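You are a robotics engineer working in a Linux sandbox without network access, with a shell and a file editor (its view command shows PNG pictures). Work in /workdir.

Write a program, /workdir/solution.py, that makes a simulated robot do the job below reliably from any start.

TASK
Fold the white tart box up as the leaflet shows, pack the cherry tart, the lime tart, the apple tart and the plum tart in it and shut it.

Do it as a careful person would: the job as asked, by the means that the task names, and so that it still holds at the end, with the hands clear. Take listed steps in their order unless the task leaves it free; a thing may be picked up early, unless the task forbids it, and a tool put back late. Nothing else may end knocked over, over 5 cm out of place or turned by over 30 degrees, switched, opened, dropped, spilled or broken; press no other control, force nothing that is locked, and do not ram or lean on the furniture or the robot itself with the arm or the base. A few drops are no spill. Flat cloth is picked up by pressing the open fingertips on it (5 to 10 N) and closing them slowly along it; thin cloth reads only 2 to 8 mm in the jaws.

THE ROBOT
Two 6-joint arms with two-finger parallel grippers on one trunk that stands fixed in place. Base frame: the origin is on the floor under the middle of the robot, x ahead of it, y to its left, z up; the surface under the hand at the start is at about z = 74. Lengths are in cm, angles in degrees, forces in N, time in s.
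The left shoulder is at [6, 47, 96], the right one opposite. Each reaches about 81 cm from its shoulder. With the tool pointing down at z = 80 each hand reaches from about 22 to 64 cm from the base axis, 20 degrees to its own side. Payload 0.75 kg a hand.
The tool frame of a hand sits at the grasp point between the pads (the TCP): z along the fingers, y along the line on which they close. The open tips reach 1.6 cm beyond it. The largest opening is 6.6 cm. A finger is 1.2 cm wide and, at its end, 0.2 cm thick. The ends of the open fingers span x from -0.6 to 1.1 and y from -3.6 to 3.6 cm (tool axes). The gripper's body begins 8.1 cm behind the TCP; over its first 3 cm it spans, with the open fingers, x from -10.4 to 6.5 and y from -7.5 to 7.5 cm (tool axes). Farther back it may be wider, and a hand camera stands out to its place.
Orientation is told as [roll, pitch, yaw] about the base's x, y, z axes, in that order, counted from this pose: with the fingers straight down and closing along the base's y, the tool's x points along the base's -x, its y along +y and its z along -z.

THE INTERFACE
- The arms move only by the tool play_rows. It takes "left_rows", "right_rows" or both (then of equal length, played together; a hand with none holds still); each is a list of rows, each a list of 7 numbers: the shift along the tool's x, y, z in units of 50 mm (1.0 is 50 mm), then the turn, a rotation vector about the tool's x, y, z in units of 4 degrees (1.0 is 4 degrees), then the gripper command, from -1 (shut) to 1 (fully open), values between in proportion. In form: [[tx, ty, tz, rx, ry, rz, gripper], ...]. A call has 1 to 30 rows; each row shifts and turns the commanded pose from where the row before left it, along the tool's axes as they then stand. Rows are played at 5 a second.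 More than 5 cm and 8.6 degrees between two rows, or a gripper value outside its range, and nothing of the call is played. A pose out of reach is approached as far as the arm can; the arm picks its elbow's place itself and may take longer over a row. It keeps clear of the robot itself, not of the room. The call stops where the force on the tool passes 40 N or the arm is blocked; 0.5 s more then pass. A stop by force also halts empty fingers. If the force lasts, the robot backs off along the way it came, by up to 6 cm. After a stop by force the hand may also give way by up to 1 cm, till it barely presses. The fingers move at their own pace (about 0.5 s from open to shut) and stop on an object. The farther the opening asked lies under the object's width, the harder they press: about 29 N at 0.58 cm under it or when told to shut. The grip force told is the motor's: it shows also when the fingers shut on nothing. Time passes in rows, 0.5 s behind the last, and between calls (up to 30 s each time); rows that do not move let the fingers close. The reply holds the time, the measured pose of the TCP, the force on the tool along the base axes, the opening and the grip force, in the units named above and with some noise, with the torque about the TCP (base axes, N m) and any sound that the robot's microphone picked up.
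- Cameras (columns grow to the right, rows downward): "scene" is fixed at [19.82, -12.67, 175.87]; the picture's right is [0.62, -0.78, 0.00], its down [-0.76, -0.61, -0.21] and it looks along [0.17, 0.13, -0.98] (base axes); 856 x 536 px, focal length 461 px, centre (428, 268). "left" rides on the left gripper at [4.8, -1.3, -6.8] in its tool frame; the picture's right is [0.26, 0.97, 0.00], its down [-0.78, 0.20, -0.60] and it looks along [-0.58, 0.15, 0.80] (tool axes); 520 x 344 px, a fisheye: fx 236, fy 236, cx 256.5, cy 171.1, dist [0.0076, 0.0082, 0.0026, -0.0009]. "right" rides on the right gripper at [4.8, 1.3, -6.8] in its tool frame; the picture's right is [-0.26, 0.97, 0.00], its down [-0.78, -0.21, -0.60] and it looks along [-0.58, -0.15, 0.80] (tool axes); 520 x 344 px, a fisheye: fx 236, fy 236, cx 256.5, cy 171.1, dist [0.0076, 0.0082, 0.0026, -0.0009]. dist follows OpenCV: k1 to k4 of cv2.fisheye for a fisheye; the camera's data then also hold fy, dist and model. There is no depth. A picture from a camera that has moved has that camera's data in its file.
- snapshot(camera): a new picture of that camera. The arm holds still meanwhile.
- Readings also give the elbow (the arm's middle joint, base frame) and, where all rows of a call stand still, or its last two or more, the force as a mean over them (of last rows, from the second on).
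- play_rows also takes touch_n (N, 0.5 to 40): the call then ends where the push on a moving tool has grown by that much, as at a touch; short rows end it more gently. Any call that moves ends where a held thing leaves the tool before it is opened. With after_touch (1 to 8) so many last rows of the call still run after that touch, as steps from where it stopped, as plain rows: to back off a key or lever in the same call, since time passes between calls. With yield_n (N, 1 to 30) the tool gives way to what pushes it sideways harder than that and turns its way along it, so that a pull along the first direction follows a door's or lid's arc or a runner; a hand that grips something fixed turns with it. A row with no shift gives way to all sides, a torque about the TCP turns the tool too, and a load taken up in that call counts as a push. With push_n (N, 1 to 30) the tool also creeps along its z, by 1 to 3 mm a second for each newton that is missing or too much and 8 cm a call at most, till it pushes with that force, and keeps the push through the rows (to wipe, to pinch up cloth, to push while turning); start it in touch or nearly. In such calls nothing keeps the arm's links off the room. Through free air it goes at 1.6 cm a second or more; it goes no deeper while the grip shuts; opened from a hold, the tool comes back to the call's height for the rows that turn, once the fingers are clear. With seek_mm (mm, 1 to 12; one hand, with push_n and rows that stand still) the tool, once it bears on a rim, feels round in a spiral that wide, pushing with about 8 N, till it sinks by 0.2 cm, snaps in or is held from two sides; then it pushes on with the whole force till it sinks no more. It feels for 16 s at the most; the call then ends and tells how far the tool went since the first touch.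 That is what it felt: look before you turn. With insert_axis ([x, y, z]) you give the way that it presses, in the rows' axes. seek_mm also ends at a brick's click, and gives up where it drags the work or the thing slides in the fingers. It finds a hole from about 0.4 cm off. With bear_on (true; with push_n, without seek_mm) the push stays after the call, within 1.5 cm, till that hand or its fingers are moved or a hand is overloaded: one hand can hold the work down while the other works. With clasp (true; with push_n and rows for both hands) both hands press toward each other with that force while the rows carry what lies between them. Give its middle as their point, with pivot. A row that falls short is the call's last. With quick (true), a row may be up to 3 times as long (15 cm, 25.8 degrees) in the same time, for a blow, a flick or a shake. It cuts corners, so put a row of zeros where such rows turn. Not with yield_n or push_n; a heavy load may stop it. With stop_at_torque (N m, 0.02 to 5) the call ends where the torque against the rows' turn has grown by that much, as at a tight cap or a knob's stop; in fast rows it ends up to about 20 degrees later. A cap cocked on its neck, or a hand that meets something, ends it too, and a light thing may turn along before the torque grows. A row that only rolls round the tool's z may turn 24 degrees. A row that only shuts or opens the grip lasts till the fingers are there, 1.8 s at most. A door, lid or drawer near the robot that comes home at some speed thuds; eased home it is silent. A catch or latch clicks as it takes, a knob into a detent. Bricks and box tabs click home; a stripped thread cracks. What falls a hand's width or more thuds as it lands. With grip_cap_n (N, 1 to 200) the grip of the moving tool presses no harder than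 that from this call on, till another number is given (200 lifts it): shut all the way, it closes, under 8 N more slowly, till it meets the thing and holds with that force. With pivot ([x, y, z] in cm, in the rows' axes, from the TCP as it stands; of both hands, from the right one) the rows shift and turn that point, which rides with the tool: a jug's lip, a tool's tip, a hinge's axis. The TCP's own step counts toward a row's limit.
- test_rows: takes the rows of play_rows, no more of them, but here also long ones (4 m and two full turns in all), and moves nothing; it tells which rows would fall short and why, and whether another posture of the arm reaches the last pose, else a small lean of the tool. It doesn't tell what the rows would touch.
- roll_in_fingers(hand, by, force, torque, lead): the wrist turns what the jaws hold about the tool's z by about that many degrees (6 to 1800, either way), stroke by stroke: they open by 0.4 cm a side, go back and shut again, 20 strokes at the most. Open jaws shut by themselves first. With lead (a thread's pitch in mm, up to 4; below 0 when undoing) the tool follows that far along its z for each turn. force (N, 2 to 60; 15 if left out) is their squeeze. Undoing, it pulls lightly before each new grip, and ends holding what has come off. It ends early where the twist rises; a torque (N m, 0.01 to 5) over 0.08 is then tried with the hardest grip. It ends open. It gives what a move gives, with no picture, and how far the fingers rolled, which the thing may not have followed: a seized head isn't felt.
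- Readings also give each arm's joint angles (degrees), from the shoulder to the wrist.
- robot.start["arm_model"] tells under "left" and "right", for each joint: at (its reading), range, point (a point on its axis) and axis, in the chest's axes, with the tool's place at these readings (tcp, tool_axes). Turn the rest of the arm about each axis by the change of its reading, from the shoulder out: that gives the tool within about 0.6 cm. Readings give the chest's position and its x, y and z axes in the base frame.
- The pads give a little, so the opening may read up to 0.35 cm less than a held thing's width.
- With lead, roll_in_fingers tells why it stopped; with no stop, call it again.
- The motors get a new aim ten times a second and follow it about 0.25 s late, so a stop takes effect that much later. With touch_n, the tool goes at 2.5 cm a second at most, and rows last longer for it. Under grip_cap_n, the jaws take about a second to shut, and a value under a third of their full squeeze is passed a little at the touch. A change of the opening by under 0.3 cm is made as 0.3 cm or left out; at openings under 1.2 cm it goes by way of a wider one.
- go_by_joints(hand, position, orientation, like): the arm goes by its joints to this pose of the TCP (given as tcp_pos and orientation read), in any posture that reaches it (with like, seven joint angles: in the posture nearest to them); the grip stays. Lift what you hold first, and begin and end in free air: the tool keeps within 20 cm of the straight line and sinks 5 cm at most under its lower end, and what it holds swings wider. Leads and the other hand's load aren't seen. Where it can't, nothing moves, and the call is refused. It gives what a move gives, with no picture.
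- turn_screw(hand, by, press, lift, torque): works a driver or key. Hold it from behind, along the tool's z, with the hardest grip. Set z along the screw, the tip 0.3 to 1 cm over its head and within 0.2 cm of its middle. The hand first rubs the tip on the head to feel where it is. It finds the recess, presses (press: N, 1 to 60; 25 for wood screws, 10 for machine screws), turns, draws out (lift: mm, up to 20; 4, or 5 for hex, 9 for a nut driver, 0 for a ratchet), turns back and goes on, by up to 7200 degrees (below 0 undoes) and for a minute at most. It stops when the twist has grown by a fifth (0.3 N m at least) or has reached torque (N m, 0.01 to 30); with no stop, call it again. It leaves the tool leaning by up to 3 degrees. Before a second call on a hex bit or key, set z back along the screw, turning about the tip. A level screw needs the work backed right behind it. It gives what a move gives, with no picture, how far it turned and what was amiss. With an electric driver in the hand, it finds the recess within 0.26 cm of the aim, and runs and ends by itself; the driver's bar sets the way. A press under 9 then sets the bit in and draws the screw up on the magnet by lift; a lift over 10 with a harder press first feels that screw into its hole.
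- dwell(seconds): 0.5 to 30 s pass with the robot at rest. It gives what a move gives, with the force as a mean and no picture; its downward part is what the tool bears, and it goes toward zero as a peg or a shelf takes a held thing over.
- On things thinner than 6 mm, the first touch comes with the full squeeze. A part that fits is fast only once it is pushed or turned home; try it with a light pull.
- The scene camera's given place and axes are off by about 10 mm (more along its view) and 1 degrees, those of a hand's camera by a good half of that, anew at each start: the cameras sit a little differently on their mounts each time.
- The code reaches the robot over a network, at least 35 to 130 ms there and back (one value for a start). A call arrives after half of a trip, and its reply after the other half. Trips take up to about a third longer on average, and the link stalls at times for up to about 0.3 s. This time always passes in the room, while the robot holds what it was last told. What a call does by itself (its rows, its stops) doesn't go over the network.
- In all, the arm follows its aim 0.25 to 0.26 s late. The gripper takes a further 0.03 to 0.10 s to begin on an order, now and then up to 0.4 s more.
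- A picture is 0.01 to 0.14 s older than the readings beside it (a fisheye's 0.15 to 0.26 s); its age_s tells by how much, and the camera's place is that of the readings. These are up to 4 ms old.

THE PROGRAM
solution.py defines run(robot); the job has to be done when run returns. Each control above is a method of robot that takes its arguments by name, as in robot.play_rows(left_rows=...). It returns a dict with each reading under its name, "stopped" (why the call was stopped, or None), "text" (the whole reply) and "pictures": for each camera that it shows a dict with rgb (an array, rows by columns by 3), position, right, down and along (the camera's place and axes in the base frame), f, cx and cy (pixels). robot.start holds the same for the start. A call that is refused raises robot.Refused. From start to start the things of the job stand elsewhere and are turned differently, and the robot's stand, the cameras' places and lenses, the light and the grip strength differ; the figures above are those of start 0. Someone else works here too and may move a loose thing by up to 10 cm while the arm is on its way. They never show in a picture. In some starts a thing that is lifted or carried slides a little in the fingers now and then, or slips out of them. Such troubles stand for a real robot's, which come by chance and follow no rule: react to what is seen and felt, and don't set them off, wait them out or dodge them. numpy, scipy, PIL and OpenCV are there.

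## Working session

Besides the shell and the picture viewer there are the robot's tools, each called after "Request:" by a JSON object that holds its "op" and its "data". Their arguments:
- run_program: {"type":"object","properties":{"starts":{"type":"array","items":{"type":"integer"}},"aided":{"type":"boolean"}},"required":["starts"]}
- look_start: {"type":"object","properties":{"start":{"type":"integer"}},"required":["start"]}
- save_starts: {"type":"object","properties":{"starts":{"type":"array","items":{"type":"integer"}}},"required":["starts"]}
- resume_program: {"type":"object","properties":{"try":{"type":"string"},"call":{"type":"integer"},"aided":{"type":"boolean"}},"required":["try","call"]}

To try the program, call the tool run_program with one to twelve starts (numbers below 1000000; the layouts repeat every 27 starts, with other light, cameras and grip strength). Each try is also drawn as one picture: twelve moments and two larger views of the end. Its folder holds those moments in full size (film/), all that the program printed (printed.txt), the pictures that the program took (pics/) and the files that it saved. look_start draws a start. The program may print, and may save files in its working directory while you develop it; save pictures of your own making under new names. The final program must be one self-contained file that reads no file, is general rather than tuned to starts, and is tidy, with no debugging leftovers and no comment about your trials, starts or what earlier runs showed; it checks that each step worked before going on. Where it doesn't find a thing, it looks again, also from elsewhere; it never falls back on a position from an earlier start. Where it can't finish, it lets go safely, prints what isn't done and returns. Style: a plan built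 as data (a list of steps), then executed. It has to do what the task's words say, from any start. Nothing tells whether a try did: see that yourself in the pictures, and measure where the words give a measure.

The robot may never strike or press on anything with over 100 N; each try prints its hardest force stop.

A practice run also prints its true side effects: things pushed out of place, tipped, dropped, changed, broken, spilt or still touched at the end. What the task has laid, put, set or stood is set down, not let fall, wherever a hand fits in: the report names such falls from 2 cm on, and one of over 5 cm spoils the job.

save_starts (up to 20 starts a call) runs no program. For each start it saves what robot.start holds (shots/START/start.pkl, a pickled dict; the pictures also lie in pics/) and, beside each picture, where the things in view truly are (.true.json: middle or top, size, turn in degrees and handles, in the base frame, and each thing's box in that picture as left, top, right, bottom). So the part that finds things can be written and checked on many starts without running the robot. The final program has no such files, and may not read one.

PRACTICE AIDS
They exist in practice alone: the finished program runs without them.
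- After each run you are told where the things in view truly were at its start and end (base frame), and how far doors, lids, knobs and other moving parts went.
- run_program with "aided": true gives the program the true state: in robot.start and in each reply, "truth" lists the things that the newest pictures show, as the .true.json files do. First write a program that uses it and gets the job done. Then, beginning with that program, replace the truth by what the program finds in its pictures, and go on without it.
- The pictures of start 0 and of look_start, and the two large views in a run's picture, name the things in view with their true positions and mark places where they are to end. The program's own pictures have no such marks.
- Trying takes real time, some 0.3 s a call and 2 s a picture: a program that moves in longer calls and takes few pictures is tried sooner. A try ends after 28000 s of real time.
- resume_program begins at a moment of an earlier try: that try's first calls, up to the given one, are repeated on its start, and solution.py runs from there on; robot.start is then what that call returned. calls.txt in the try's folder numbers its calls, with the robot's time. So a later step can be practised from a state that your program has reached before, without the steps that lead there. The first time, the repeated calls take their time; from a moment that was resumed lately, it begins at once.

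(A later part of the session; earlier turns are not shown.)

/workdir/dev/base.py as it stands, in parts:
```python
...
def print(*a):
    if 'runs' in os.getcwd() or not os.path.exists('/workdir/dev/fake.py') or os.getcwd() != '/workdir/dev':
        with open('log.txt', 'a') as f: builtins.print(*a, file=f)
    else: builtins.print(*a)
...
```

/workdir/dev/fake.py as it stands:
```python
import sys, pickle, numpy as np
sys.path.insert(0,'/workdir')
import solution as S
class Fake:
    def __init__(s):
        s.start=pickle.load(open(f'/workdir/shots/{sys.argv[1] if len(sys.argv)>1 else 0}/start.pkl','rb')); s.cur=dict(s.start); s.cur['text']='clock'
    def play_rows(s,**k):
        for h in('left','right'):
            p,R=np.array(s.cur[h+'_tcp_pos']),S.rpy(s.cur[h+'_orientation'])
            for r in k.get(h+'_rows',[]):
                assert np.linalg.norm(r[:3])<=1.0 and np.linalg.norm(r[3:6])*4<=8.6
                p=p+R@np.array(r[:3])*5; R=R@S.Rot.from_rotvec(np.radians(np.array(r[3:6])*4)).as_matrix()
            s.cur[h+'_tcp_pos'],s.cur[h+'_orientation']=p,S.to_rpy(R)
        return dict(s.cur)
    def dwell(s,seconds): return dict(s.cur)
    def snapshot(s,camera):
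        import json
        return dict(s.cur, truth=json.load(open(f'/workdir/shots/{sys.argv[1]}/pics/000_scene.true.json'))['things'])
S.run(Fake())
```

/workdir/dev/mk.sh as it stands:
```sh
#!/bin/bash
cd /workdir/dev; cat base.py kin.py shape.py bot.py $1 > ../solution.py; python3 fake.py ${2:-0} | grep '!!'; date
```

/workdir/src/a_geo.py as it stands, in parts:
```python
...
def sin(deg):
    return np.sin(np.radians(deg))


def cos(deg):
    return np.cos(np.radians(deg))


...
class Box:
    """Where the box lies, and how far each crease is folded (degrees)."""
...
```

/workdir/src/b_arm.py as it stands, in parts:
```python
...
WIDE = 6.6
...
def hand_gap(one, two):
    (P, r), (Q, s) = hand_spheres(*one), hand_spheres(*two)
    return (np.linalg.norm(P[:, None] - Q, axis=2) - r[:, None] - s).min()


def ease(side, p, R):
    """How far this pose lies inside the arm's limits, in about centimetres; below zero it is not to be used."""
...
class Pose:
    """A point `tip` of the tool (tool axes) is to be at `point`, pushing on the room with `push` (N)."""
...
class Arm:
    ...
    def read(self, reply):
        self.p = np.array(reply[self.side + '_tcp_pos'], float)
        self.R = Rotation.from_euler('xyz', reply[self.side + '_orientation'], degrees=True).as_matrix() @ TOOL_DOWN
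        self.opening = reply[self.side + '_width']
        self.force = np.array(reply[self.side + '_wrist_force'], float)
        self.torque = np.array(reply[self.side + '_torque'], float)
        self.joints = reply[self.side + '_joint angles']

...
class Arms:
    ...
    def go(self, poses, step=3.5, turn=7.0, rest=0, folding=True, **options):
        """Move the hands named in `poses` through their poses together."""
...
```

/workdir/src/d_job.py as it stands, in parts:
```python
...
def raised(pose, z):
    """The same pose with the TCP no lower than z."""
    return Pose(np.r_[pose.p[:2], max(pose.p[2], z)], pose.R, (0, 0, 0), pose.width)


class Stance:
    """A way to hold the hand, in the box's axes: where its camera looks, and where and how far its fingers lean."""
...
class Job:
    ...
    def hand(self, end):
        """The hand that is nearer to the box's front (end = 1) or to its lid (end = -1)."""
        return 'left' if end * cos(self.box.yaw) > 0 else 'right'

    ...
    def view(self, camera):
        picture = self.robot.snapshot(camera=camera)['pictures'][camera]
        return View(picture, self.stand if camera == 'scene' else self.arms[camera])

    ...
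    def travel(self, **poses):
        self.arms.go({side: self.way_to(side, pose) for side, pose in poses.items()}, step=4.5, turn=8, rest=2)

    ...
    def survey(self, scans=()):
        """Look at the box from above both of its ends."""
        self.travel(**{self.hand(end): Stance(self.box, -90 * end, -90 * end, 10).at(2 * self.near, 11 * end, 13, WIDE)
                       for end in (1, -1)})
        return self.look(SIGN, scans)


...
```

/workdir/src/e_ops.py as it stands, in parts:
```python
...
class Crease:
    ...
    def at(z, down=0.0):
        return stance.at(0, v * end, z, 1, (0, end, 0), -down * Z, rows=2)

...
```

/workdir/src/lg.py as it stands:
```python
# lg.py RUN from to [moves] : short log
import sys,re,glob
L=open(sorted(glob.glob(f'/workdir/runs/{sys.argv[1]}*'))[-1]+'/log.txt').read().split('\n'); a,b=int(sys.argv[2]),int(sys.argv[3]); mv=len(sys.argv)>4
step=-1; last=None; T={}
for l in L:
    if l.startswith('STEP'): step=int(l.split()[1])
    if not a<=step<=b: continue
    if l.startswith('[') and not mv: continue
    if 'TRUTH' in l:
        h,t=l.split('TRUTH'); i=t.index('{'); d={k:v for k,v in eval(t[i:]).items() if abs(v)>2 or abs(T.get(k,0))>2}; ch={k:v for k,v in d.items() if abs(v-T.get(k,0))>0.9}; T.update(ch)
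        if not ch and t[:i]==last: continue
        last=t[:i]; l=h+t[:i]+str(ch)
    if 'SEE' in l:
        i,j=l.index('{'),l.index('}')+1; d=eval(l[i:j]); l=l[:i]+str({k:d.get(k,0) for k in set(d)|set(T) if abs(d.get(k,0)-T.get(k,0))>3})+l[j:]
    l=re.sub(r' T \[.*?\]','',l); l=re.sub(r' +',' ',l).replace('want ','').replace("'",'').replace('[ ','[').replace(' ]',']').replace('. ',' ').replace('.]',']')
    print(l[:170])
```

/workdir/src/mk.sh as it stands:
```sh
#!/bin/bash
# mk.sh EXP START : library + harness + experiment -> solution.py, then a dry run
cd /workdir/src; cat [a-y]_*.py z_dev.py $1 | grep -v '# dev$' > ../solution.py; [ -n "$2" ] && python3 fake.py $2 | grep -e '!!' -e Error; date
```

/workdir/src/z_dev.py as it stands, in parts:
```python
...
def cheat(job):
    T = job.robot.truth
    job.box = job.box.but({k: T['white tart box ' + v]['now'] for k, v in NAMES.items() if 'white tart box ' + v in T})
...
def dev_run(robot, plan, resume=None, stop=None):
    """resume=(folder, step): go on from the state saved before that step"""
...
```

View /tmp/m.png

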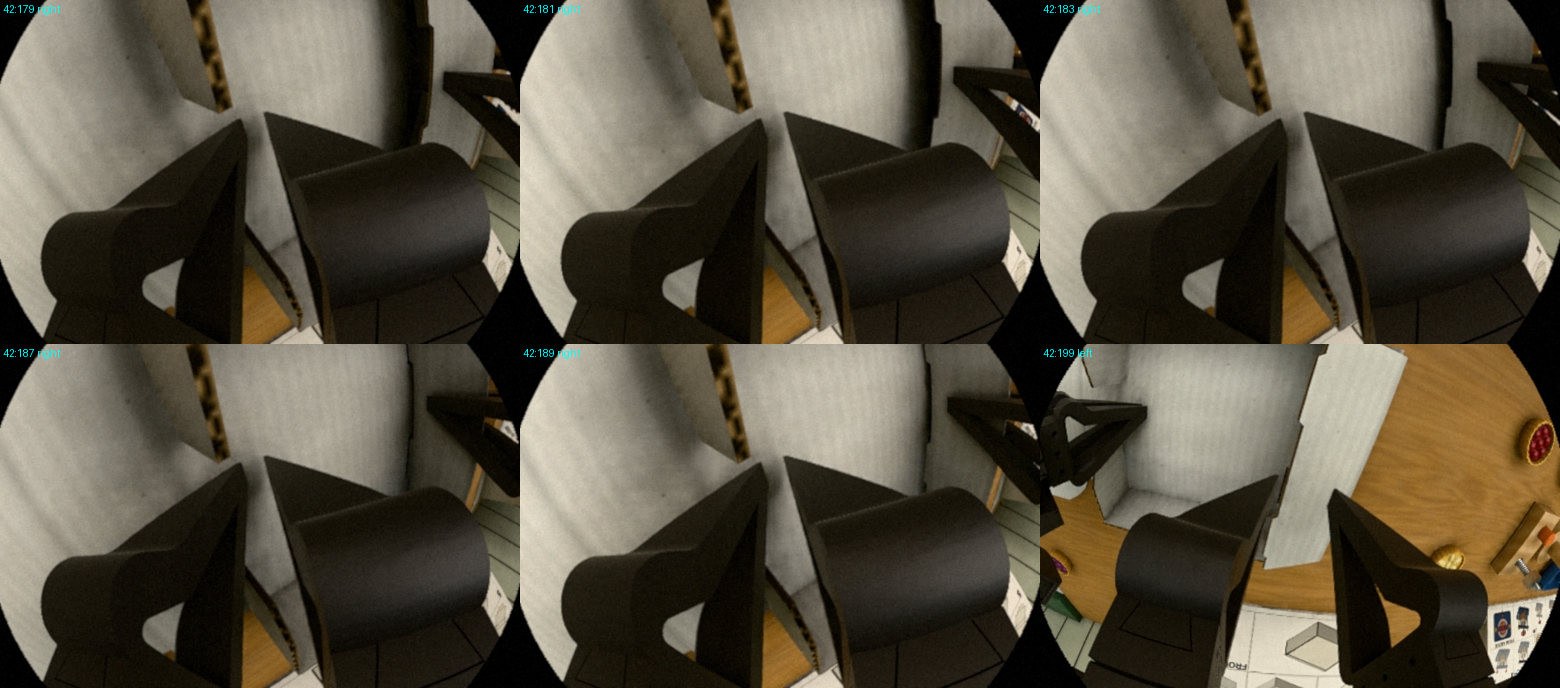

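```bash
cd /workdir && for r in 043 044; do echo == $r; python3 src/lg.py $r 7 12 1 | cut -c1-190 | tail -26; done; sed -n '/^def roll_front/,/^# =====/p' runs/043_start19/solution.py | sed -n 22,40p
```

```text
== 043
 stroke 1 0 36
[170] t=334 l [-0 13 0.26] off [-0.26 0.16 0.01] r [0.3 0.3 -0.1] F [1 -2 20] w 6.57 gf 0.0
[171] t=336 l [-0 12.21 0.3] off [-0.27 0.13 0.14] r [-0.3 0.9 1.2] F [-6 11 21] w 4.71 gf 8.2
[172] t=339 l [-0 12.21 0.3] off [-0.17 0.15 0.02] r [0 1 1] F [-10 16 17] w 1.74 gf 0.2
 [173] right ([41.5, 1.2, 74.1], 2.0, 0) {rim: 11.4, inner: 102.4, side-: 87.3, front ear-: 105.4}
[174] t=344 l [0 4.9 11] off [-0.15 0.06 0.11] r [-0.1 -0.3 -0.2] F [-6 7 0] w 6.6 gf 0.0
 [175] left ([41.6, 1.3, 74.1], 2.0, 0) {rim: 3.5, inner: 53.3, side-: 84.1, front ear-: 93.5}
 SEE [41.77 1.54 2.15] {inner: 56.8, rim: 0} 0.79
STEP 8 after call 176 t=344 roll_front []
[177] t=350 l [0.45 16.62 10.4] off [-0 -0.14 0.01] r [-0.1 0.1 -0.1] F [5 -3 -4] w 6.6 gf 0.1
[178] t=354 l [0 10.34 5.57] off [-0.09 -0.34 0.32] r [-1 -0 0.3] F [-2 6 4] w 6.6 gf 0.1
 [179] right ([41.6, 1.2, 74.1], 2.0, 0) {front: 63.0, rim: 8.5, inner: 73.6}
[180] t=357 l [0 13.02 1.27] off [0 0.15 0.05] r [-0.3 0 0.1] F [-5 4 1] w 6.6 gf 0.0
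 [181] right ([41.6, 1.3, 74.1], 2.0, 0) {front: 28.6, rim: 3.5, inner: 53.6}
[182] t=360 l [0 8.79 4.71] off [-0.1 -0.29 0.04] r [-0.2 0.4 -0.1] F [-4 7 2] w 6.6 gf 0.1
 [183] right ([41.6, 1.3, 74.1], 2.0, 0) {front: 84.7}
[184] t=362 l [-0 6.1 5.8] off [0.2 0.11 -0.01] r [0 -0.4 0.1] F [-3 3 11] w 2.94 gf 3.1
 [185] right ([41.6, 1.2, 74.1], 2.0, 0) {rim: 9.8, inner: 91.5, side+: 81.5, front ear+: 101.5}
[186] t=363 l [0 6 4.3] off [0.24 -0.42 1.18] r [-0.8 -0.7 -0.4] F [-7 8 22] w 2.58 gf 1.8
 [187] right ([41.6, 1.2, 74.1], 2.0, 0) {front: 91.8, rim: 12.8, inner: 90.0, side+: 84.9, front ear+: 110.5, front ear-: 105.7}
[188] t=364 l [0 6.2 2.8] off [0.25 -0.52 2.63] r [-1.7 -1.3 -0.2] F [-13 15 33] w 2.4 gf 4.1
 [189] right ([41.6, 1.2, 74.1], 2.0, 0) {rim: 15.5, inner: 88.9}
 !! [stopped in row 2 (left hand): the force on the tool passed its limit at 40 N (the readings are from after the stop); the commanded pose is now the measured one]
[190] t=365 l [-0 7.3 1.3] off [0.34 -1.16 3.89] r [-8.8 -1.2 -0.3] F [4 -5 2] w 3.24 gf 0.0
FAILED stopped in row 2 (left hand): the force on the tool passed its limit at 40 N (the readings are from after the stop); the commanded pose is now the measured one

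== 044
    job.view(job.hand(-1))  # log
    job.arms.go({side: [rolling(6.1, 8.2, 54, (0, 0, 0), 8.6), rolling(6.1, 5.8, 30, (0, 0, -8), 8.6)]}, step=1, grip_cap_n=200)
    job.view(job.hand(-1))  # log
    job.arms.go({side: [rolling(6.0, 4.3, 18, (0, 0, -10))]}, step=0.5)
    job.view(job.hand(-1))  # log
    job.arms.go({side: [rolling(6.2, 2.8, 8, (0, 1, -9))]}, step=0.5)
    job.view(job.hand(-1))  # log
    for k in range(2):
        job.arms.go({side: [finger(-1, 7.0, 1.6, 0, 1.4, (0, 0, -8), rows=3), finger(-1, 7.3, 1.3, 0, 1.0, (0, 0, -8), command=0, rows=5)]})
        job.view(job.hand(-1))  # log
        w = job.arms[side].opening + 0.8
        job.arms.go({side: [finger(-1, 8.3 - w, 2.5, 0, w, (0, 0, 0), rows=3)]})
        job.view(job.hand(-1))  # log
    job.arms.go({side: [finger(-1, 6.5, 1.5, 0, 2.6, rows=3), finger(-1, 6.5, 9, 0, 2.6)]}, step=2, rest=2)
    job.view(side)  # log
    job.box = job.box.but({'front': 90, 'rim': 90, 'inner': 90})


# ================================================================ dev harness
```

```bash
cd /workdir/src && cat > t16.py <<'E'
from e_ops import *
box=Box(38.1,-1.0,-5)
res=[]
for box in (Box(38.1,-1,-5),Box(40,2,0)):
  res=[]
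  for ul in (-4,-2,0,2,4):
   for lam in (-30,-20,-10,0,10,20,30):
    for look in (0,180):
      sl=Stance(box,look,0,lam).at(ul,7.3,1.5,1,(0,-1,0))
      el=ease('left',sl.p,sl.R)
      if el<0: continue
      for ur in (-6,-4,-2,0,2,4,6):
       if abs(ur-ul)<2: continue
       for toward in range(0,181,20):
        for lean in (20,30,40,50):
         for lk in (0,90,180,270):
          sr=Stance(box,lk+toward,toward,lean).at(ur,7.7,5.8,0)
          er=ease('right',sr.p,sr.R)
          if er<0: continue
          g=hand_gap((sl.p,sl.R,1),(sr.p,sr.R,0))
          if g>0.5: res.append((lean+abs(lam)/2-min(g,3)*3,round(g,1),round(el,1),round(er,1),ul,lam,look,ur,toward,lean,lk))
  res.sort()
  print(len(res))
  for r in res[:14]: print(r[1:])
E
time python3 t16.py
```

```text
2260
(np.float64(2.8), np.float64(4.5), np.float64(4.5), 4, 0, 0, -6, 40, 20, 90)
(np.float64(2.7), np.float64(4.5), np.float64(3.2), 4, 0, 0, -6, 20, 20, 90)
(np.float64(2.6), np.float64(4.5), np.float64(5.6), 4, 0, 0, -6, 40, 20, 270)
(np.float64(2.5), np.float64(4.5), np.float64(0.8), 4, 0, 0, -6, 0, 20, 90)
(np.float64(2.5), np.float64(4.5), np.float64(4.0), 4, 0, 0, -6, 20, 20, 270)
(np.float64(2.2), np.float64(4.5), np.float64(3.7), 4, 0, 0, -6, 60, 20, 90)
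(np.float64(2.1), np.float64(4.5), np.float64(5.4), 4, 0, 0, -6, 60, 20, 0)
(np.float64(2.0), np.float64(4.5), np.float64(0.8), 4, 0, 0, -6, 60, 20, 180)
(np.float64(1.9), np.float64(4.5), np.float64(6.3), 4, 0, 0, -6, 60, 20, 270)
(np.float64(1.7), np.float64(4.5), np.float64(3.2), 4, 0, 0, -6, 40, 20, 180)
(np.float64(1.4), np.float64(4.5), np.float64(1.5), 4, 0, 0, -6, 20, 20, 180)
(np.float64(1.4), np.float64(4.5), np.float64(2.1), 4, 0, 0, -6, 80, 20, 180)
(np.float64(1.4), np.float64(4.5), np.float64(1.2), 4, 0, 0, -6, 0, 20, 180)
(np.float64(3.1), np.float64(2.1), np.float64(0.8), 4, -10, 0, -6, 60, 20, 180)
2231
(np.float64(2.8), np.float64(6.1), np.float64(2.7), 4, 0, 0, -6, 40, 20, 90)
(np.float64(2.7), np.float64(6.1), np.float64(1.0), 4, 0, 0, -6, 20, 20, 90)
(np.float64(2.6), np.float64(6.1), np.float64(3.1), 4, 0, 0, -6, 40, 20, 270)
(np.float64(2.5), np.float64(6.1), np.float64(1.7), 4, 0, 0, -6, 20, 20, 270)
(np.float64(2.2), np.float64(6.1), np.float64(3.5), 4, 0, 0, -6, 60, 20, 90)
(np.float64(2.1), np.float64(6.1), np.float64(2.7), 4, 0, 0, -6, 60, 20, 0)
(np.float64(1.9), np.float64(6.1), np.float64(3.6), 4, 0, 0, -6, 60, 20, 270)
(np.float64(1.7), np.float64(6.1), np.float64(2.9), 4, 0, 0, -6, 40, 20, 180)
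(np.float64(1.4), np.float64(6.1), np.float64(1.3), 4, 0, 0, -6, 20, 20, 180)
(np.float64(1.4), np.float64(6.1), np.float64(3.2), 4, 0, 0, -6, 80, 20, 180)
(np.float64(3.1), np.float64(3.7), np.float64(2.7), 4, -10, 0, -6, 60, 20, 0)
(np.float64(3.1), np.float64(3.7), np.float64(3.5), 4, -10, 0, -6, 60, 20, 90)
(np.float64(3.2), np.float64(3.7), np.float64(1.7), 4, -10, 0, -6, 20, 20, 270)
(np.float64(3.2), np.float64(3.7), np.float64(3.6), 4, -10, 0, -6, 60, 20, 270)
real	0m25.828s
user	0m25.664s
sys	0m0.075s
```

```bash
cd /workdir/src && cat > x9.py <<'E'
def roll_front(job):
    side, other = job.hand(1), job.hand(-1)
    U = 3.0
    def finger(which, v, z, lean, width, push=(0, 0, 0), u=0, **more):
        return Stance(job.box, 90 + 90 * job.near, -90, lean).at(u, v, z, width, (0, which, 0), push, **more)
    def lifting(radius, angle, along=0.0, inward=0.0, u=0):
        push = 0, -along * sin(angle) - inward * cos(angle), along * cos(angle) - inward * sin(angle)
        return finger(1, 8.15 + radius * cos(angle), 0.15 + radius * sin(angle), 42, WIDE, push, u)
    def rolling(v, z, lean, push, outside=8.45):
        return finger(-1, v, z, lean, (outside - v) / cos(lean), push, U)
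    job.travel(**{side: finger(1, 18, 7, 42, WIDE)})
    job.arms.go({side: [finger(1, 16.5, 1, 42, WIDE), lifting(7, 3.5), lifting(6, 4), lifting(5.85, 4, 0, 5)]
                 + [lifting(5.85, angle, 4, 5) for angle in range(12, 70, 8)]}, step=1.2)
    job.arms.go({side: [lifting(5.9, 52, 2, 3), lifting(6, 36), lifting(7.2, 22), lifting(7, 8, u=U), lifting(5, 13, u=U)]}, step=1.2)
    job.arms.go({side: [lifting(4.2, angle, 4, u=U) for angle in (25, 40, 55, 70, 80)]}, step=1.2)
    job.view(other)
    job.arms.go({side: [rolling(4.1, 7.0, 35, (0, 0, 0), 8.7), rolling(3.9, 5.4, 22, (0, 0, -1), 8.6), rolling(4.4, 3.6, 10, (0, 1, -4))]}, step=1, grip_cap_n=200)
    job.arms.go({side: [rolling(5.2, 2.5, 3, (0, 1, -5)), rolling(6, 2, 0, (0, 0, -5))]}, step=0.7)
    job.view(other)
    for k in range(3):
        job.arms.go({side: [finger(-1, 7.3, 1.3, 0, 1.0, (0, 0, -6), U, command=0, rows=8)]})
        job.view(other)
        if job.arms[side].opening < 1.1: break
        w = job.arms[side].opening + 0.6
        job.arms.go({side: [finger(-1, 8.3 - w, 2, 0, w, (0, 0, 0), U, rows=3)]})
    job.arms.go({side: [finger(-1, 7.3, 1.5, 0, 1.0, (0, 0, -2), U, command=0, rows=3)]})
def top(job):
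    side, other = job.hand(1), job.hand(-1)
    U = 3.0
    def finger(which, v, z, lean, width, push=(0, 0, 0), u=U, **more):
        return Stance(job.box, 90 + 90 * job.near, -90, lean).at(u, v, z, width, (0, which, 0), push, **more)
    s = Stance(job.box, 90, 35, 25)
    def at(z, down=0, **k): return s.at(-5.5, 7.75, z, 0.0, push=-down * Z, **k)
    here = Pose(*job.arms[other].want, (0, 0, 0))
    job.arms.go({other: [raised(here, 82), s.at(-6, 0, 9, 0), at(8)]}, rest=2)
    job.view(other)
    job.arms.go({side: [finger(-1, 7.3, 1.5, 0, 1.0, (0, 0, -2), command=0.9, rows=4)]})
    job.view(other)
    for V in (3, 10, 17, 24, 30):
        job.arms.go({other: [at(5.6, V, rows=3)]}, step=1, rest=2)
        job.view(other)
    job.arms.go({side: [finger(-1, 7.3, 1.5, 0, 1.0, (0, 0, -2), command=0, rows=4)]})
    job.view(other)
    job.arms.go({side: [finger(-1, 6.5, 1.5, 0, 2.6, rows=3)]})
    job.view(other)
    job.arms.go({other: [at(8)]}, rest=2)
    job.view(other)
PLAN = [None] * 10 + [(roll_front,), (top,)]
PLAN = [p or (park, 1) for p in PLAN]
def attempt(job, step, *a): step(job, *a)
def run(robot): dev_run(robot, PLAN, resume=('038_start19', 10))
E
./mk.sh x9.py 19
```

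```text
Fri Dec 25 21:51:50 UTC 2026Traceback (most recent call last):
  File "/workdir/src/fake.py", line 5, in <module>
    S=types.SimpleNamespace(**runpy.run_path('/workdir/solution.py'))
                              ~~~~~~~~~~~~~~^^^^^^^^^^^^^^^^^^^^^^^^
  File "<frozen runpy>", line 294, in run_path
  File "<frozen runpy>", line 98, in _run_module_code
  File "<frozen runpy>", line 88, in _run_code
  File "/workdir/solution.py", line 1125, in <module>
    PLAN = [p or (park, 1) for p in PLAN]
                  ^^^^
NameError: name 'park' is not defined
```

Request:
{"op": "resume_program", "data": {"try": "038_start19", "call": 170, "aided": true}}

```text
start 19: the program crashed; ended at 327 s after 0 calls; force stops 0; side effects: tart box is still touched; picture: runs/047_start19/film.png
truly, at the start (base frame, cm): white tart box middle [46.2, 0.7, 74.1], turned 179.0 degrees; cherry tart middle [32.0, 30.9, 74.9], turned 63.0 degrees; white tart box inside top [46.2, 0.5, 74.3], turned 179.0 degrees; lime tart middle [30.0, -32.7, 74.9], turned 111.0 degrees; apple tart middle [50.0, 27.5, 74.9], turned 12.0 degrees; plum tart middle [62.6, -31.4, 74.9], turned 45.0 degrees; white tart box right back ear middle [35.3, -9.8, 74.1], turned to 0.0 degrees (shut 90.0, open 0.0); white tart box right front ear middle [35.7, 11.7, 74.1], turned to -0.0 degrees (shut 90.0, open 0.0); white tart box right lid wing middle [36.1, -20.4, 74.1], turned to 0.0 degrees (shut 90.0, open 0.0); white tart box back wall middle [46.0, -10.0, 74.1], turned to -0.0 degrees (shut 90.0, open 0.0); white tart box right side middle [35.5, 0.9, 74.1], turned to -0.0 degrees (shut 90.0, open 0.0); white tart box lid middle [45.7, -20.2, 74.1], turned to 0.0 degrees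 (shut 90.0, open 0.0); white tart box inner wall middle [46.6, 17.1, 74.1], turned to 0.0 degrees (shut 90.0, open 0.0); white tart box wall top middle [46.5, 14.3, 74.1], turned to -0.0 degrees (shut 90.0, open 0.0); white tart box front wall middle [46.4, 11.4, 74.1], turned to -0.0 degrees (shut 90.0, open 0.0); white tart box lid flap middle [45.5, -30.0, 74.1], turned to 0.0 degrees (shut 90.0, open 0.0)
truly, at the end (base frame, cm): white tart box middle [38.0, -1.1, 74.1], turned 175.0 degrees; cherry tart middle [32.0, 30.9, 74.9], turned 63.0 degrees; white tart box inside top [38.0, -1.2, 74.3], turned 175.0 degrees; lime tart middle [26.7, -33.4, 74.9], turned 112.0 degrees; apple tart middle [50.0, 27.5, 74.9], turned 12.0 degrees; plum tart middle [62.6, -31.4, 74.9], turned 45.0 degrees; white tart box back wall middle [37.1, -11.8, 74.1], turned to 0.2 degrees (shut 90.0, open 0.0); white tart box left back ear middle [43.0, -9.2, 77.1], turned to 92.1 degrees (shut 90.0, open 0.0); white tart box right back ear middle [31.8, -8.2, 76.9], turned to 93.6 degrees (shut 90.0, open 0.0); white tart box left side middle [46.5, -1.8, 76.7], turned to 81.0 degrees (shut 90.0, open 0.0); white tart box right side middle [29.6, -0.4, 76.7], turned to 85.2 degrees (shut 90.0, open 0.0); white tart box lid middle [36.2, -21.9, 74.2], turned to -0.1 degrees (shut 90.0, open 0.0); white tart box right front ear middle [33.2, 7.0, 76.9], turned to 93.5 degrees (shut 90.0, open 0.0); white tart box left front ear middle [44.3, 6.3, 77.1], turned to 90.1 degrees (shut 90.0, open 0.0); white tart box front wall middle [38.9, 9.6, 74.2], turned to 0.2 degrees (shut 90.0, open 0.0); white tart box left lid wing middle [45.8, -23.0, 74.2], turned to 0.2 degrees (shut 90.0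, open 0.0)
truly, parts that move: white tart box right back ear turns from 90 (shut) to 0 (open) degrees: 0 at the start, 0 to 93.6 on the way, 93.6 at the end; white tart box right front ear turns from 90 (shut) to 0 (open) degrees: -0 at the start, -0 to 93.5 on the way, 93.5 at the end; white tart box right lid wing turns from 90 (shut) to 0 (open) degrees: 0 at the start, 0 to 0 on the way, 0 at the end; white tart box back wall turns from 90 (shut) to 0 (open) degrees: -0 at the start, -0 to 0.2 on the way, 0.2 at the end; white tart box right side turns from 90 (shut) to 0 (open) degrees: -0 at the start, -0 to 85.2 on the way, 85.2 at the end; white tart box lid turns from 90 (shut) to 0 (open) degrees: 0 at the start, -0.1 to 0 on the way, -0.1 at the end; white tart box inner wall turns from 90 (shut) to 0 (open) degrees: 0 at the start, 0 to 0 on the way, 0 at the end; white tart box wall top turns from 90 (shut) to 0 (open) degrees: -0 at the start, -0 to -0 on the way, -0 at the end
Traceback (most recent call last):
  File "solution.py", line 1125, in <module>
    PLAN = [p or (park, 1) for p in PLAN]
                  ^^^^
NameError: name 'park' is not defined
```

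```bash
cd /workdir && python3 src/lg.py 047 10 12 1
```

```text
Traceback (most recent call last):
  File "/workdir/src/lg.py", line 3, in <module>
    L=open(sorted(glob.glob(f'/workdir/runs/{sys.argv[1]}*'))[-1]+'/log.txt').read().split('\n'); a,b=int(sys.argv[2]),int(sys.argv[3]); mv=len(sys.argv)>4
      ~~~~^^^^^^^^^^^^^^^^^^^^^^^^^^^^^^^^^^^^^^^^^^^^^^^^^^^^^^^^^^^^^^^^^^^
FileNotFoundError: [Errno 2] No such file or directory: '/workdir/runs/047_start19/log.txt'
```

```bash
cd /workdir/src && cat >> z_dev.py <<'E'
def park(job, end): job.park(job.hand(end))
def peek(job): cheat(job); job.survey(); job.view('scene')
E
./mk.sh x9.py 19
```

```text
   !!GAP 182 [1.2 9. ]
   !!GAP 186 [1.5 1. ]
!! sim time 36.20000000000001
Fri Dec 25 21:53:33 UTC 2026
```

Request:
{"op": "resume_program", "data": {"try": "038_start19", "call": 170, "aided": true}}

```text
start 19: the program ran to its end; ended at 352 s after 15 calls; force stops 0; side effects: tart box front is still touched; tart box inner is still touched; picture: runs/048_start19/film.png
truly, at the start (base frame, cm): white tart box middle [46.2, 0.7, 74.1], turned 179.0 degrees; cherry tart middle [32.0, 30.9, 74.9], turned 63.0 degrees; white tart box inside top [46.2, 0.5, 74.3], turned 179.0 degrees; lime tart middle [30.0, -32.7, 74.9], turned 111.0 degrees; apple tart middle [50.0, 27.5, 74.9], turned 12.0 degrees; plum tart middle [62.6, -31.4, 74.9], turned 45.0 degrees; white tart box right back ear middle [35.3, -9.8, 74.1], turned to 0.0 degrees (shut 90.0, open 0.0); white tart box right front ear middle [35.7, 11.7, 74.1], turned to -0.0 degrees (shut 90.0, open 0.0); white tart box right lid wing middle [36.1, -20.4, 74.1], turned to 0.0 degrees (shut 90.0, open 0.0); white tart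 box back wall middle [46.0, -10.0, 74.1], turned to -0.0 degrees (shut 90.0, open 0.0); white tart box right side middle [35.5, 0.9, 74.1], turned to -0.0 degrees (shut 90.0, open 0.0); white tart box lid middle [45.7, -20.2, 74.1], turned to 0.0 degrees (shut 90.0, open 0.0); white tart box inner wall middle [46.6, 17.1, 74.1], turned to 0.0 degrees (shut 90.0, open 0.0); white tart box wall top middle [46.5, 14.3, 74.1], turned to -0.0 degrees (shut 90.0, open 0.0); white tart box front wall middle [46.4, 11.4, 74.1], turned to -0.0 degrees (shut 90.0, open 0.0); white tart box lid flap middle [45.5, -30.0, 74.1], turned to 0.0 degrees (shut 90.0, open 0.0)
truly, at the end (base frame, cm): white tart box middle [38.1, -1.0, 74.2], turned 175.0 degrees; cherry tart middle [32.0, 30.9, 74.9], turned 63.0 degrees; white tart box inside top [38.1, -1.2, 74.3], turned 175.0 degrees; lime tart middle [26.7, -33.4, 74.9], turned 112.0 degrees; apple tart middle [50.0, 27.5, 74.9], turned 12.0 degrees; plum tart middle [62.6, -31.4, 74.9], turned 45.0 degrees; white tart box left front ear middle [44.1, 6.3, 76.8], turned to 90.0 degrees (shut 90.0, open 0.0); white tart box inner wall middle [38.8, 6.5, 77.1], turned to 120.4 degrees (shut 90.0, open 0.0); white tart box front wall middle [38.8, 7.1, 76.7], turned to 90.5 degrees (shut 90.0, open 0.0); white tart box wall top middle [38.8, 6.8, 79.4], turned to 59.0 degrees (shut 90.0, open 0.0); white tart box right front ear middle [33.5, 7.2, 76.8], turned to 90.0 degrees (shut 90.0, open 0.0); white tart box right back ear middle [32.1, -8.2, 76.9], turned to 93.6 degrees (shut 90.0, open 0.0); white tart box right side middle [29.9, -0.3, 76.8], turned to 87.8 degrees (shut 90.0, open 0.0); white tart box left side middle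 [46.3, -1.8, 76.8], turned to 87.8 degrees (shut 90.0, open 0.0); white tart box left back ear middle [42.8, -9.2, 76.9], turned to 92.0 degrees (shut 90.0, open 0.0); white tart box back wall middle [37.2, -11.7, 74.2], turned to -0.2 degrees (shut 90.0, open 0.0)
truly, parts that move: white tart box right back ear turns from 90 (shut) to 0 (open) degrees: 0 at the start, 0 to 93.6 on the way, 93.6 at the end; white tart box right front ear turns from 90 (shut) to 0 (open) degrees: -0 at the start, -0 to 93.5 on the way, 90 at the end; white tart box right lid wing turns from 90 (shut) to 0 (open) degrees: 0 at the start, 0 to 0 on the way, 0 at the end; white tart box back wall turns from 90 (shut) to 0 (open) degrees: -0 at the start, -0.2 to 0.4 on the way, -0.2 at the end; white tart box right side turns from 90 (shut) to 0 (open) degrees: -0 at the start, -0 to 87.8 on the way, 87.8 at the end; white tart box lid turns from 90 (shut) to 0 (open) degrees: 0 at the start, -0.1 to 0 on the way, -0.1 at the end; white tart box inner wall turns from 90 (shut) to 0 (open) degrees: 0 at the start, 0 to 123.8 on the way, 120.4 at the end; white tart box wall top turns from 90 (shut) to 0 (open) degrees: -0 at the start, -0 to 59 on the way, 59 at the end
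FAILED a pose is out of reach
```

```bash
cd /workdir && python3 src/lg.py 048 10 12 1
```

```text
STEP 10 after call 170 t=326 roll_front []
[171] t=330 l [0.45 16.62 10.4] off [-0.14 -0.04 -0.1] r [0.1 0.1 -0] F [-5 2 2] w 6.57 gf 0.0
[172] t=334 l [0 10.34 5.57] off [0.18 -0.18 0.23] r [-0.7 -0.2 0.7] F [-1 6 3] w 6.57 gf 0.1
[173] t=337 l [3 13.02 1.27] off [-0.24 -0.01 -0.1] r [-0.1 0 0.1] F [-5 3 2] w 6.57 gf 0.1
[174] t=338 l [3 8.88 4.29] off [-0.3 -0.27 -0.09] r [-0.5 0.3 0.7] F [-6 7 1] w 6.6 gf 1.5
 [175] right ([38.1, -1.0, 74.1], -5.0, 0) {front: 86.3, rim: 3.0, inner: 64.5, side+: 81.0, side-: 85.2, front ear+: 90.1, front ear-: 93.5, back ear+: 92.1, back ear-: 
[176] t=340 l [3 4.4 3.6] off [0.18 0.04 0.46] r [-0.3 -0.4 0.1] F [-6 5 10] w 4.11 gf 0.2
[177] t=342 l [3 6 2] off [0.21 -0.54 1.31] r [-1.2 -0.9 -0] F [-6 6 18] w 3.39 gf 27.4
 [178] right ([38.1, -1.0, 74.1], -5.0, 0) {front: 89.5, rim: 19.7, inner: 112.3, side+: 83.2, front ear-: 90.9}
[179] t=344 l [3 7.3 1.3] off [0.23 -0.44 1.94] r [-0.8 -1.4 -0.1] F [-2 0 22] w 2.04 gf 29.3
 [180] right ([38.1, -1.0, 74.1], -5.0, 0) {rim: 32.3, inner: 118.9, side+: 85.7, front ear-: 89.6}
[181] t=346 l [3 5.66 2] off [-0.09 0.12 -0.15] r [0.3 0.2 0.2] F [-7 7 1] w 2.67 gf 3.4
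[182] t=348 l [3 7.3 1.3] off [-0.05 0.16 0.43] r [0.3 -0.2 0.1] F [1 -2 8] w 0.81 gf 30.5
 [183] right ([38.1, -1.0, 74.1], -5.0, 0) {front: 90.5, rim: 57.8, inner: 121.5, side+: 87.6, side-: 87.6}
[184] t=350 l [3 7.3 1.5] off [-0.05 0.17 0.23] r [0.2 -0.3 0] F [2 -3 2] w 0.81 gf 30.8
STEP 11 after call 184 t=350 top []
 !!GAP 185 [1.2 9]
 !! [right hand out of reach, approached as far as the arm can: row 10 (row 10: the arm would meet the other arm; short by 0.6 cm and 6.0 degrees)]
[185] t=352 r [-5.5 7.75 8] off [2.07 -10.24 -0.33] r [13.5 24.6 -39.1] F [-3 -3 -1] w 0.0 gf 21.0
FAILED a pose is out of reach
```

```bash
cd /workdir/src && python3 - <<'E'
s=open('x9.py').read()
s=s.replace("s = Stance(job.box, 90, 35, 25)","s = Stance(job.box, 90, 40, 35)")
s=s.replace("[raised(here, 82), s.at(-6, 0, 9, 0), at(8)]","[raised(here, 82), s.at(-5, -5, 9, 0), s.at(-6.5, 3, 9, 0), at(8)]")
s=s.replace("resume=('038_start19', 10)","resume=('048_start19', 11)")
open('x9.py','w').write(s)
E
./mk.sh x9.py 19
```

```text
!! sim time 18.599999999999998
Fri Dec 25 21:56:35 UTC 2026
```

Request:
{"op": "resume_program", "data": {"try": "048_start19", "call": 184, "aided": true}}

```text
start 19: the program ran to its end; ended at 370 s after 20 calls; force stops 0; side effects: none; picture: runs/049_start19/film.png
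truly, at the start (base frame, cm): white tart box middle [46.2, 0.7, 74.1], turned 179.0 degrees; cherry tart middle [32.0, 30.9, 74.9], turned 63.0 degrees; white tart box inside top [46.2, 0.5, 74.3], turned 179.0 degrees; lime tart middle [30.0, -32.7, 74.9], turned 111.0 degrees; apple tart middle [50.0, 27.5, 74.9], turned 12.0 degrees; plum tart middle [62.6, -31.4, 74.9], turned 45.0 degrees; white tart box right back ear middle [35.3, -9.8, 74.1], turned to 0.0 degrees (shut 90.0, open 0.0); white tart box right front ear middle [35.7, 11.7, 74.1], turned to -0.0 degrees (shut 90.0, open 0.0); white tart box right lid wing middle [36.1, -20.4, 74.1], turned to 0.0 degrees (shut 90.0, open 0.0); white tart box back wall middle [46.0, -10.0, 74.1], turned to -0.0 degrees (shut 90.0, open 0.0); white tart box right side middle [35.5, 0.9, 74.1], turned to -0.0 degrees (shut 90.0, open 0.0); white tart box lid middle [45.7, -20.2, 74.1], turned to 0.0 degrees (shut 90.0, open 0.0); white tart box inner wall middle [46.6, 17.1, 74.1], turned to 0.0 degrees (shut 90.0, open 0.0); white tart box wall top middle [46.5, 14.3, 74.1], turned to -0.0 degrees (shut 90.0, open 0.0); white tart box front wall middle [46.4, 11.4, 74.1], turned to -0.0 degrees (shut 90.0, open 0.0); white tart box lid flap middle [45.5, -30.0, 74.1], turned to 0.0 degrees (shut 90.0, open 0.0)
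truly, at the end (base frame, cm): white tart box middle [38.1, -0.9, 74.2], turned 175.0 degrees; cherry tart middle [32.0, 30.9, 74.9], turned 63.0 degrees; white tart box inside top [38.1, -1.1, 74.3], turned 175.0 degrees; lime tart middle [26.7, -33.4, 74.9], turned 112.0 degrees; apple tart middle [50.0, 27.5, 74.9], turned 12.0 degrees; plum tart middle [62.6, -31.4, 74.9], turned 45.0 degrees; white tart box left front ear middle [44.0, 6.4, 76.7], turned to 89.6 degrees (shut 90.0, open 0.0); white tart box front wall middle [38.8, 7.2, 76.7], turned to 89.4 degrees (shut 90.0, open 0.0); white tart box inner wall middle [38.8, 6.5, 76.7], turned to 87.7 degrees (shut 90.0, open 0.0); white tart box wall top middle [38.8, 6.9, 79.2], turned to 91.5 degrees (shut 90.0, open 0.0); white tart box right front ear middle [33.6, 7.3, 76.7], turned to 89.6 degrees (shut 90.0, open 0.0); white tart box left side middle [46.3, -1.6, 76.7], turned to 89.6 degrees (shut 90.0, open 0.0); white tart box right side middle [30.0, -0.2, 76.7], turned to 89.6 degrees (shut 90.0, open 0.0); white tart box left back ear middle [42.8, -9.1, 76.7], turned to 91.9 degrees (shut 90.0, open 0.0); white tart box right back ear middle [32.2, -8.1, 76.7], turned to 93.5 degrees (shut 90.0, open 0.0); white tart box back wall middle [37.2, -11.6, 74.2], turned to -0.0 degrees (shut 90.0, open 0.0)
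truly, parts that move: white tart box right back ear turns from 90 (shut) to 0 (open) degrees: 0 at the start, 0 to 93.6 on the way, 93.5 at the end; white tart box right front ear turns from 90 (shut) to 0 (open) degrees: -0 at the start, -0 to 93.5 on the way, 89.6 at the end; white tart box right lid wing turns from 90 (shut) to 0 (open) degrees: 0 at the start, 0 to 0 on the way, 0 at the end; white tart box back wall turns from 90 (shut) to 0 (open) degrees: -0 at the start, -1.3 to 0.4 on the way, -0 at the end; white tart box right side turns from 90 (shut) to 0 (open) degrees: -0 at the start, -0 to 89.6 on the way, 89.6 at the end; white tart box lid turns from 90 (shut) to 0 (open) degrees: 0 at the start, -0.1 to 0 on the way, -0.1 at the end; white tart box inner wall turns from 90 (shut) to 0 (open) degrees: 0 at the start, 0 to 123.8 on the way, 87.7 at the end; white tart box wall top turns from 90 (shut) to 0 (open) degrees: -0 at the start, -0 to 92.3 on the way, 91.5 at the end
```

```bash
cd /workdir && python3 src/lg.py 049 10 12 1
```

```text
STEP 11 after call 184 t=350 top []
[185] t=355 r [-5.5 7.75 8] off [0 0.03 0.19] r [0.1 -0.1 -0.2] F [-2 -8 1] w 0.0 gf 21.8
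 [186] right ([38.1, -1.0, 74.2], -5.0, 0) {front: 90.5, rim: 59.2, inner: 120.2, side+: 87.8, side-: 87.8, front ear+: 90.0, front ear-: 90.0, back ear+: 92.0, back ear-
[187] t=357 l [3 7.3 1.5] off [-0.04 0.15 0.18] r [0.1 -0.4 0] F [5 -5 2] w 1.02 gf 4.5
 [188] right ([38.1, -0.9, 74.1], -5.0, 0) {rim: 56.9}
[189] t=359 r [-5.5 7.75 5.6] off [-0.21 -0.02 0.16] r [0.1 0 -0.1] F [0 -1 8] w 0.0 gf 22.0
 [190] right ([38.1, -0.9, 74.3], -5.0, 1) {rim: 58.0}
[191] t=360 r [-5.5 7.75 5.6] off [-0.2 -0.02 0.13] r [0.4 0.4 -0.4] F [1 -0 15] w 0.0 gf 21.9
 [192] right ([38.1, -0.9, 74.3], -5.0, 1) {rim: 59.6, inner: 119.0}
 !! [heard: click, click]
[193] t=362 r [-5.5 7.75 5.6] off [-0.16 -0.2 -0.07] r [0.3 0.9 -0.8] F [1 -1 21] w 0.0 gf 21.5
 [194] right ([38.1, -0.9, 74.2], -5.0, 0) {rim: 80.4, inner: 100.0, side+: 88.8, side-: 88.8}
[195] t=364 r [-5.5 7.75 5.6] off [-0.16 -0.26 -0.1] r [0.3 1.2 -1.1] F [1 1 27] w 0.0 gf 21.9
 [196] right ([38.1, -0.9, 74.2], -5.0, 0) {rim: 83.6, inner: 96.9}
[197] t=366 r [-5.5 7.75 5.6] off [-0.17 -0.32 -0.14] r [0.5 1.6 -1.6] F [3 6 32] w 0.0 gf 22.1
 [198] right ([38.1, -0.9, 74.2], -5.0, 0) {rim: 89.7, inner: 90.8}
[199] t=367 l [3 7.3 1.5] off [-0.07 0.28 0.08] r [0.1 -0.4 0.2] F [-1 1 -0] w 0.84 gf 31.8
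[201] t=368 l [3 6.5 1.5] off [-0.15 0.37 0.08] r [0.4 -0.1 0.2] F [0 -0 -1] w 2.64 gf 0.2
 [202] right ([38.1, -0.9, 74.2], -5.0, 0) {rim: 92.3, inner: 88.1}
[203] t=370 r [-5.5 7.75 8] off [0.03 -0.1 -0.25] r [-0.2 0.2 0.1] F [0 0 -2] w 0.0 gf 22.0
 [204] right ([38.1, -0.9, 74.2], -5.0, 0) {front: 89.4}
STEP 12 after call 204 t=370
```

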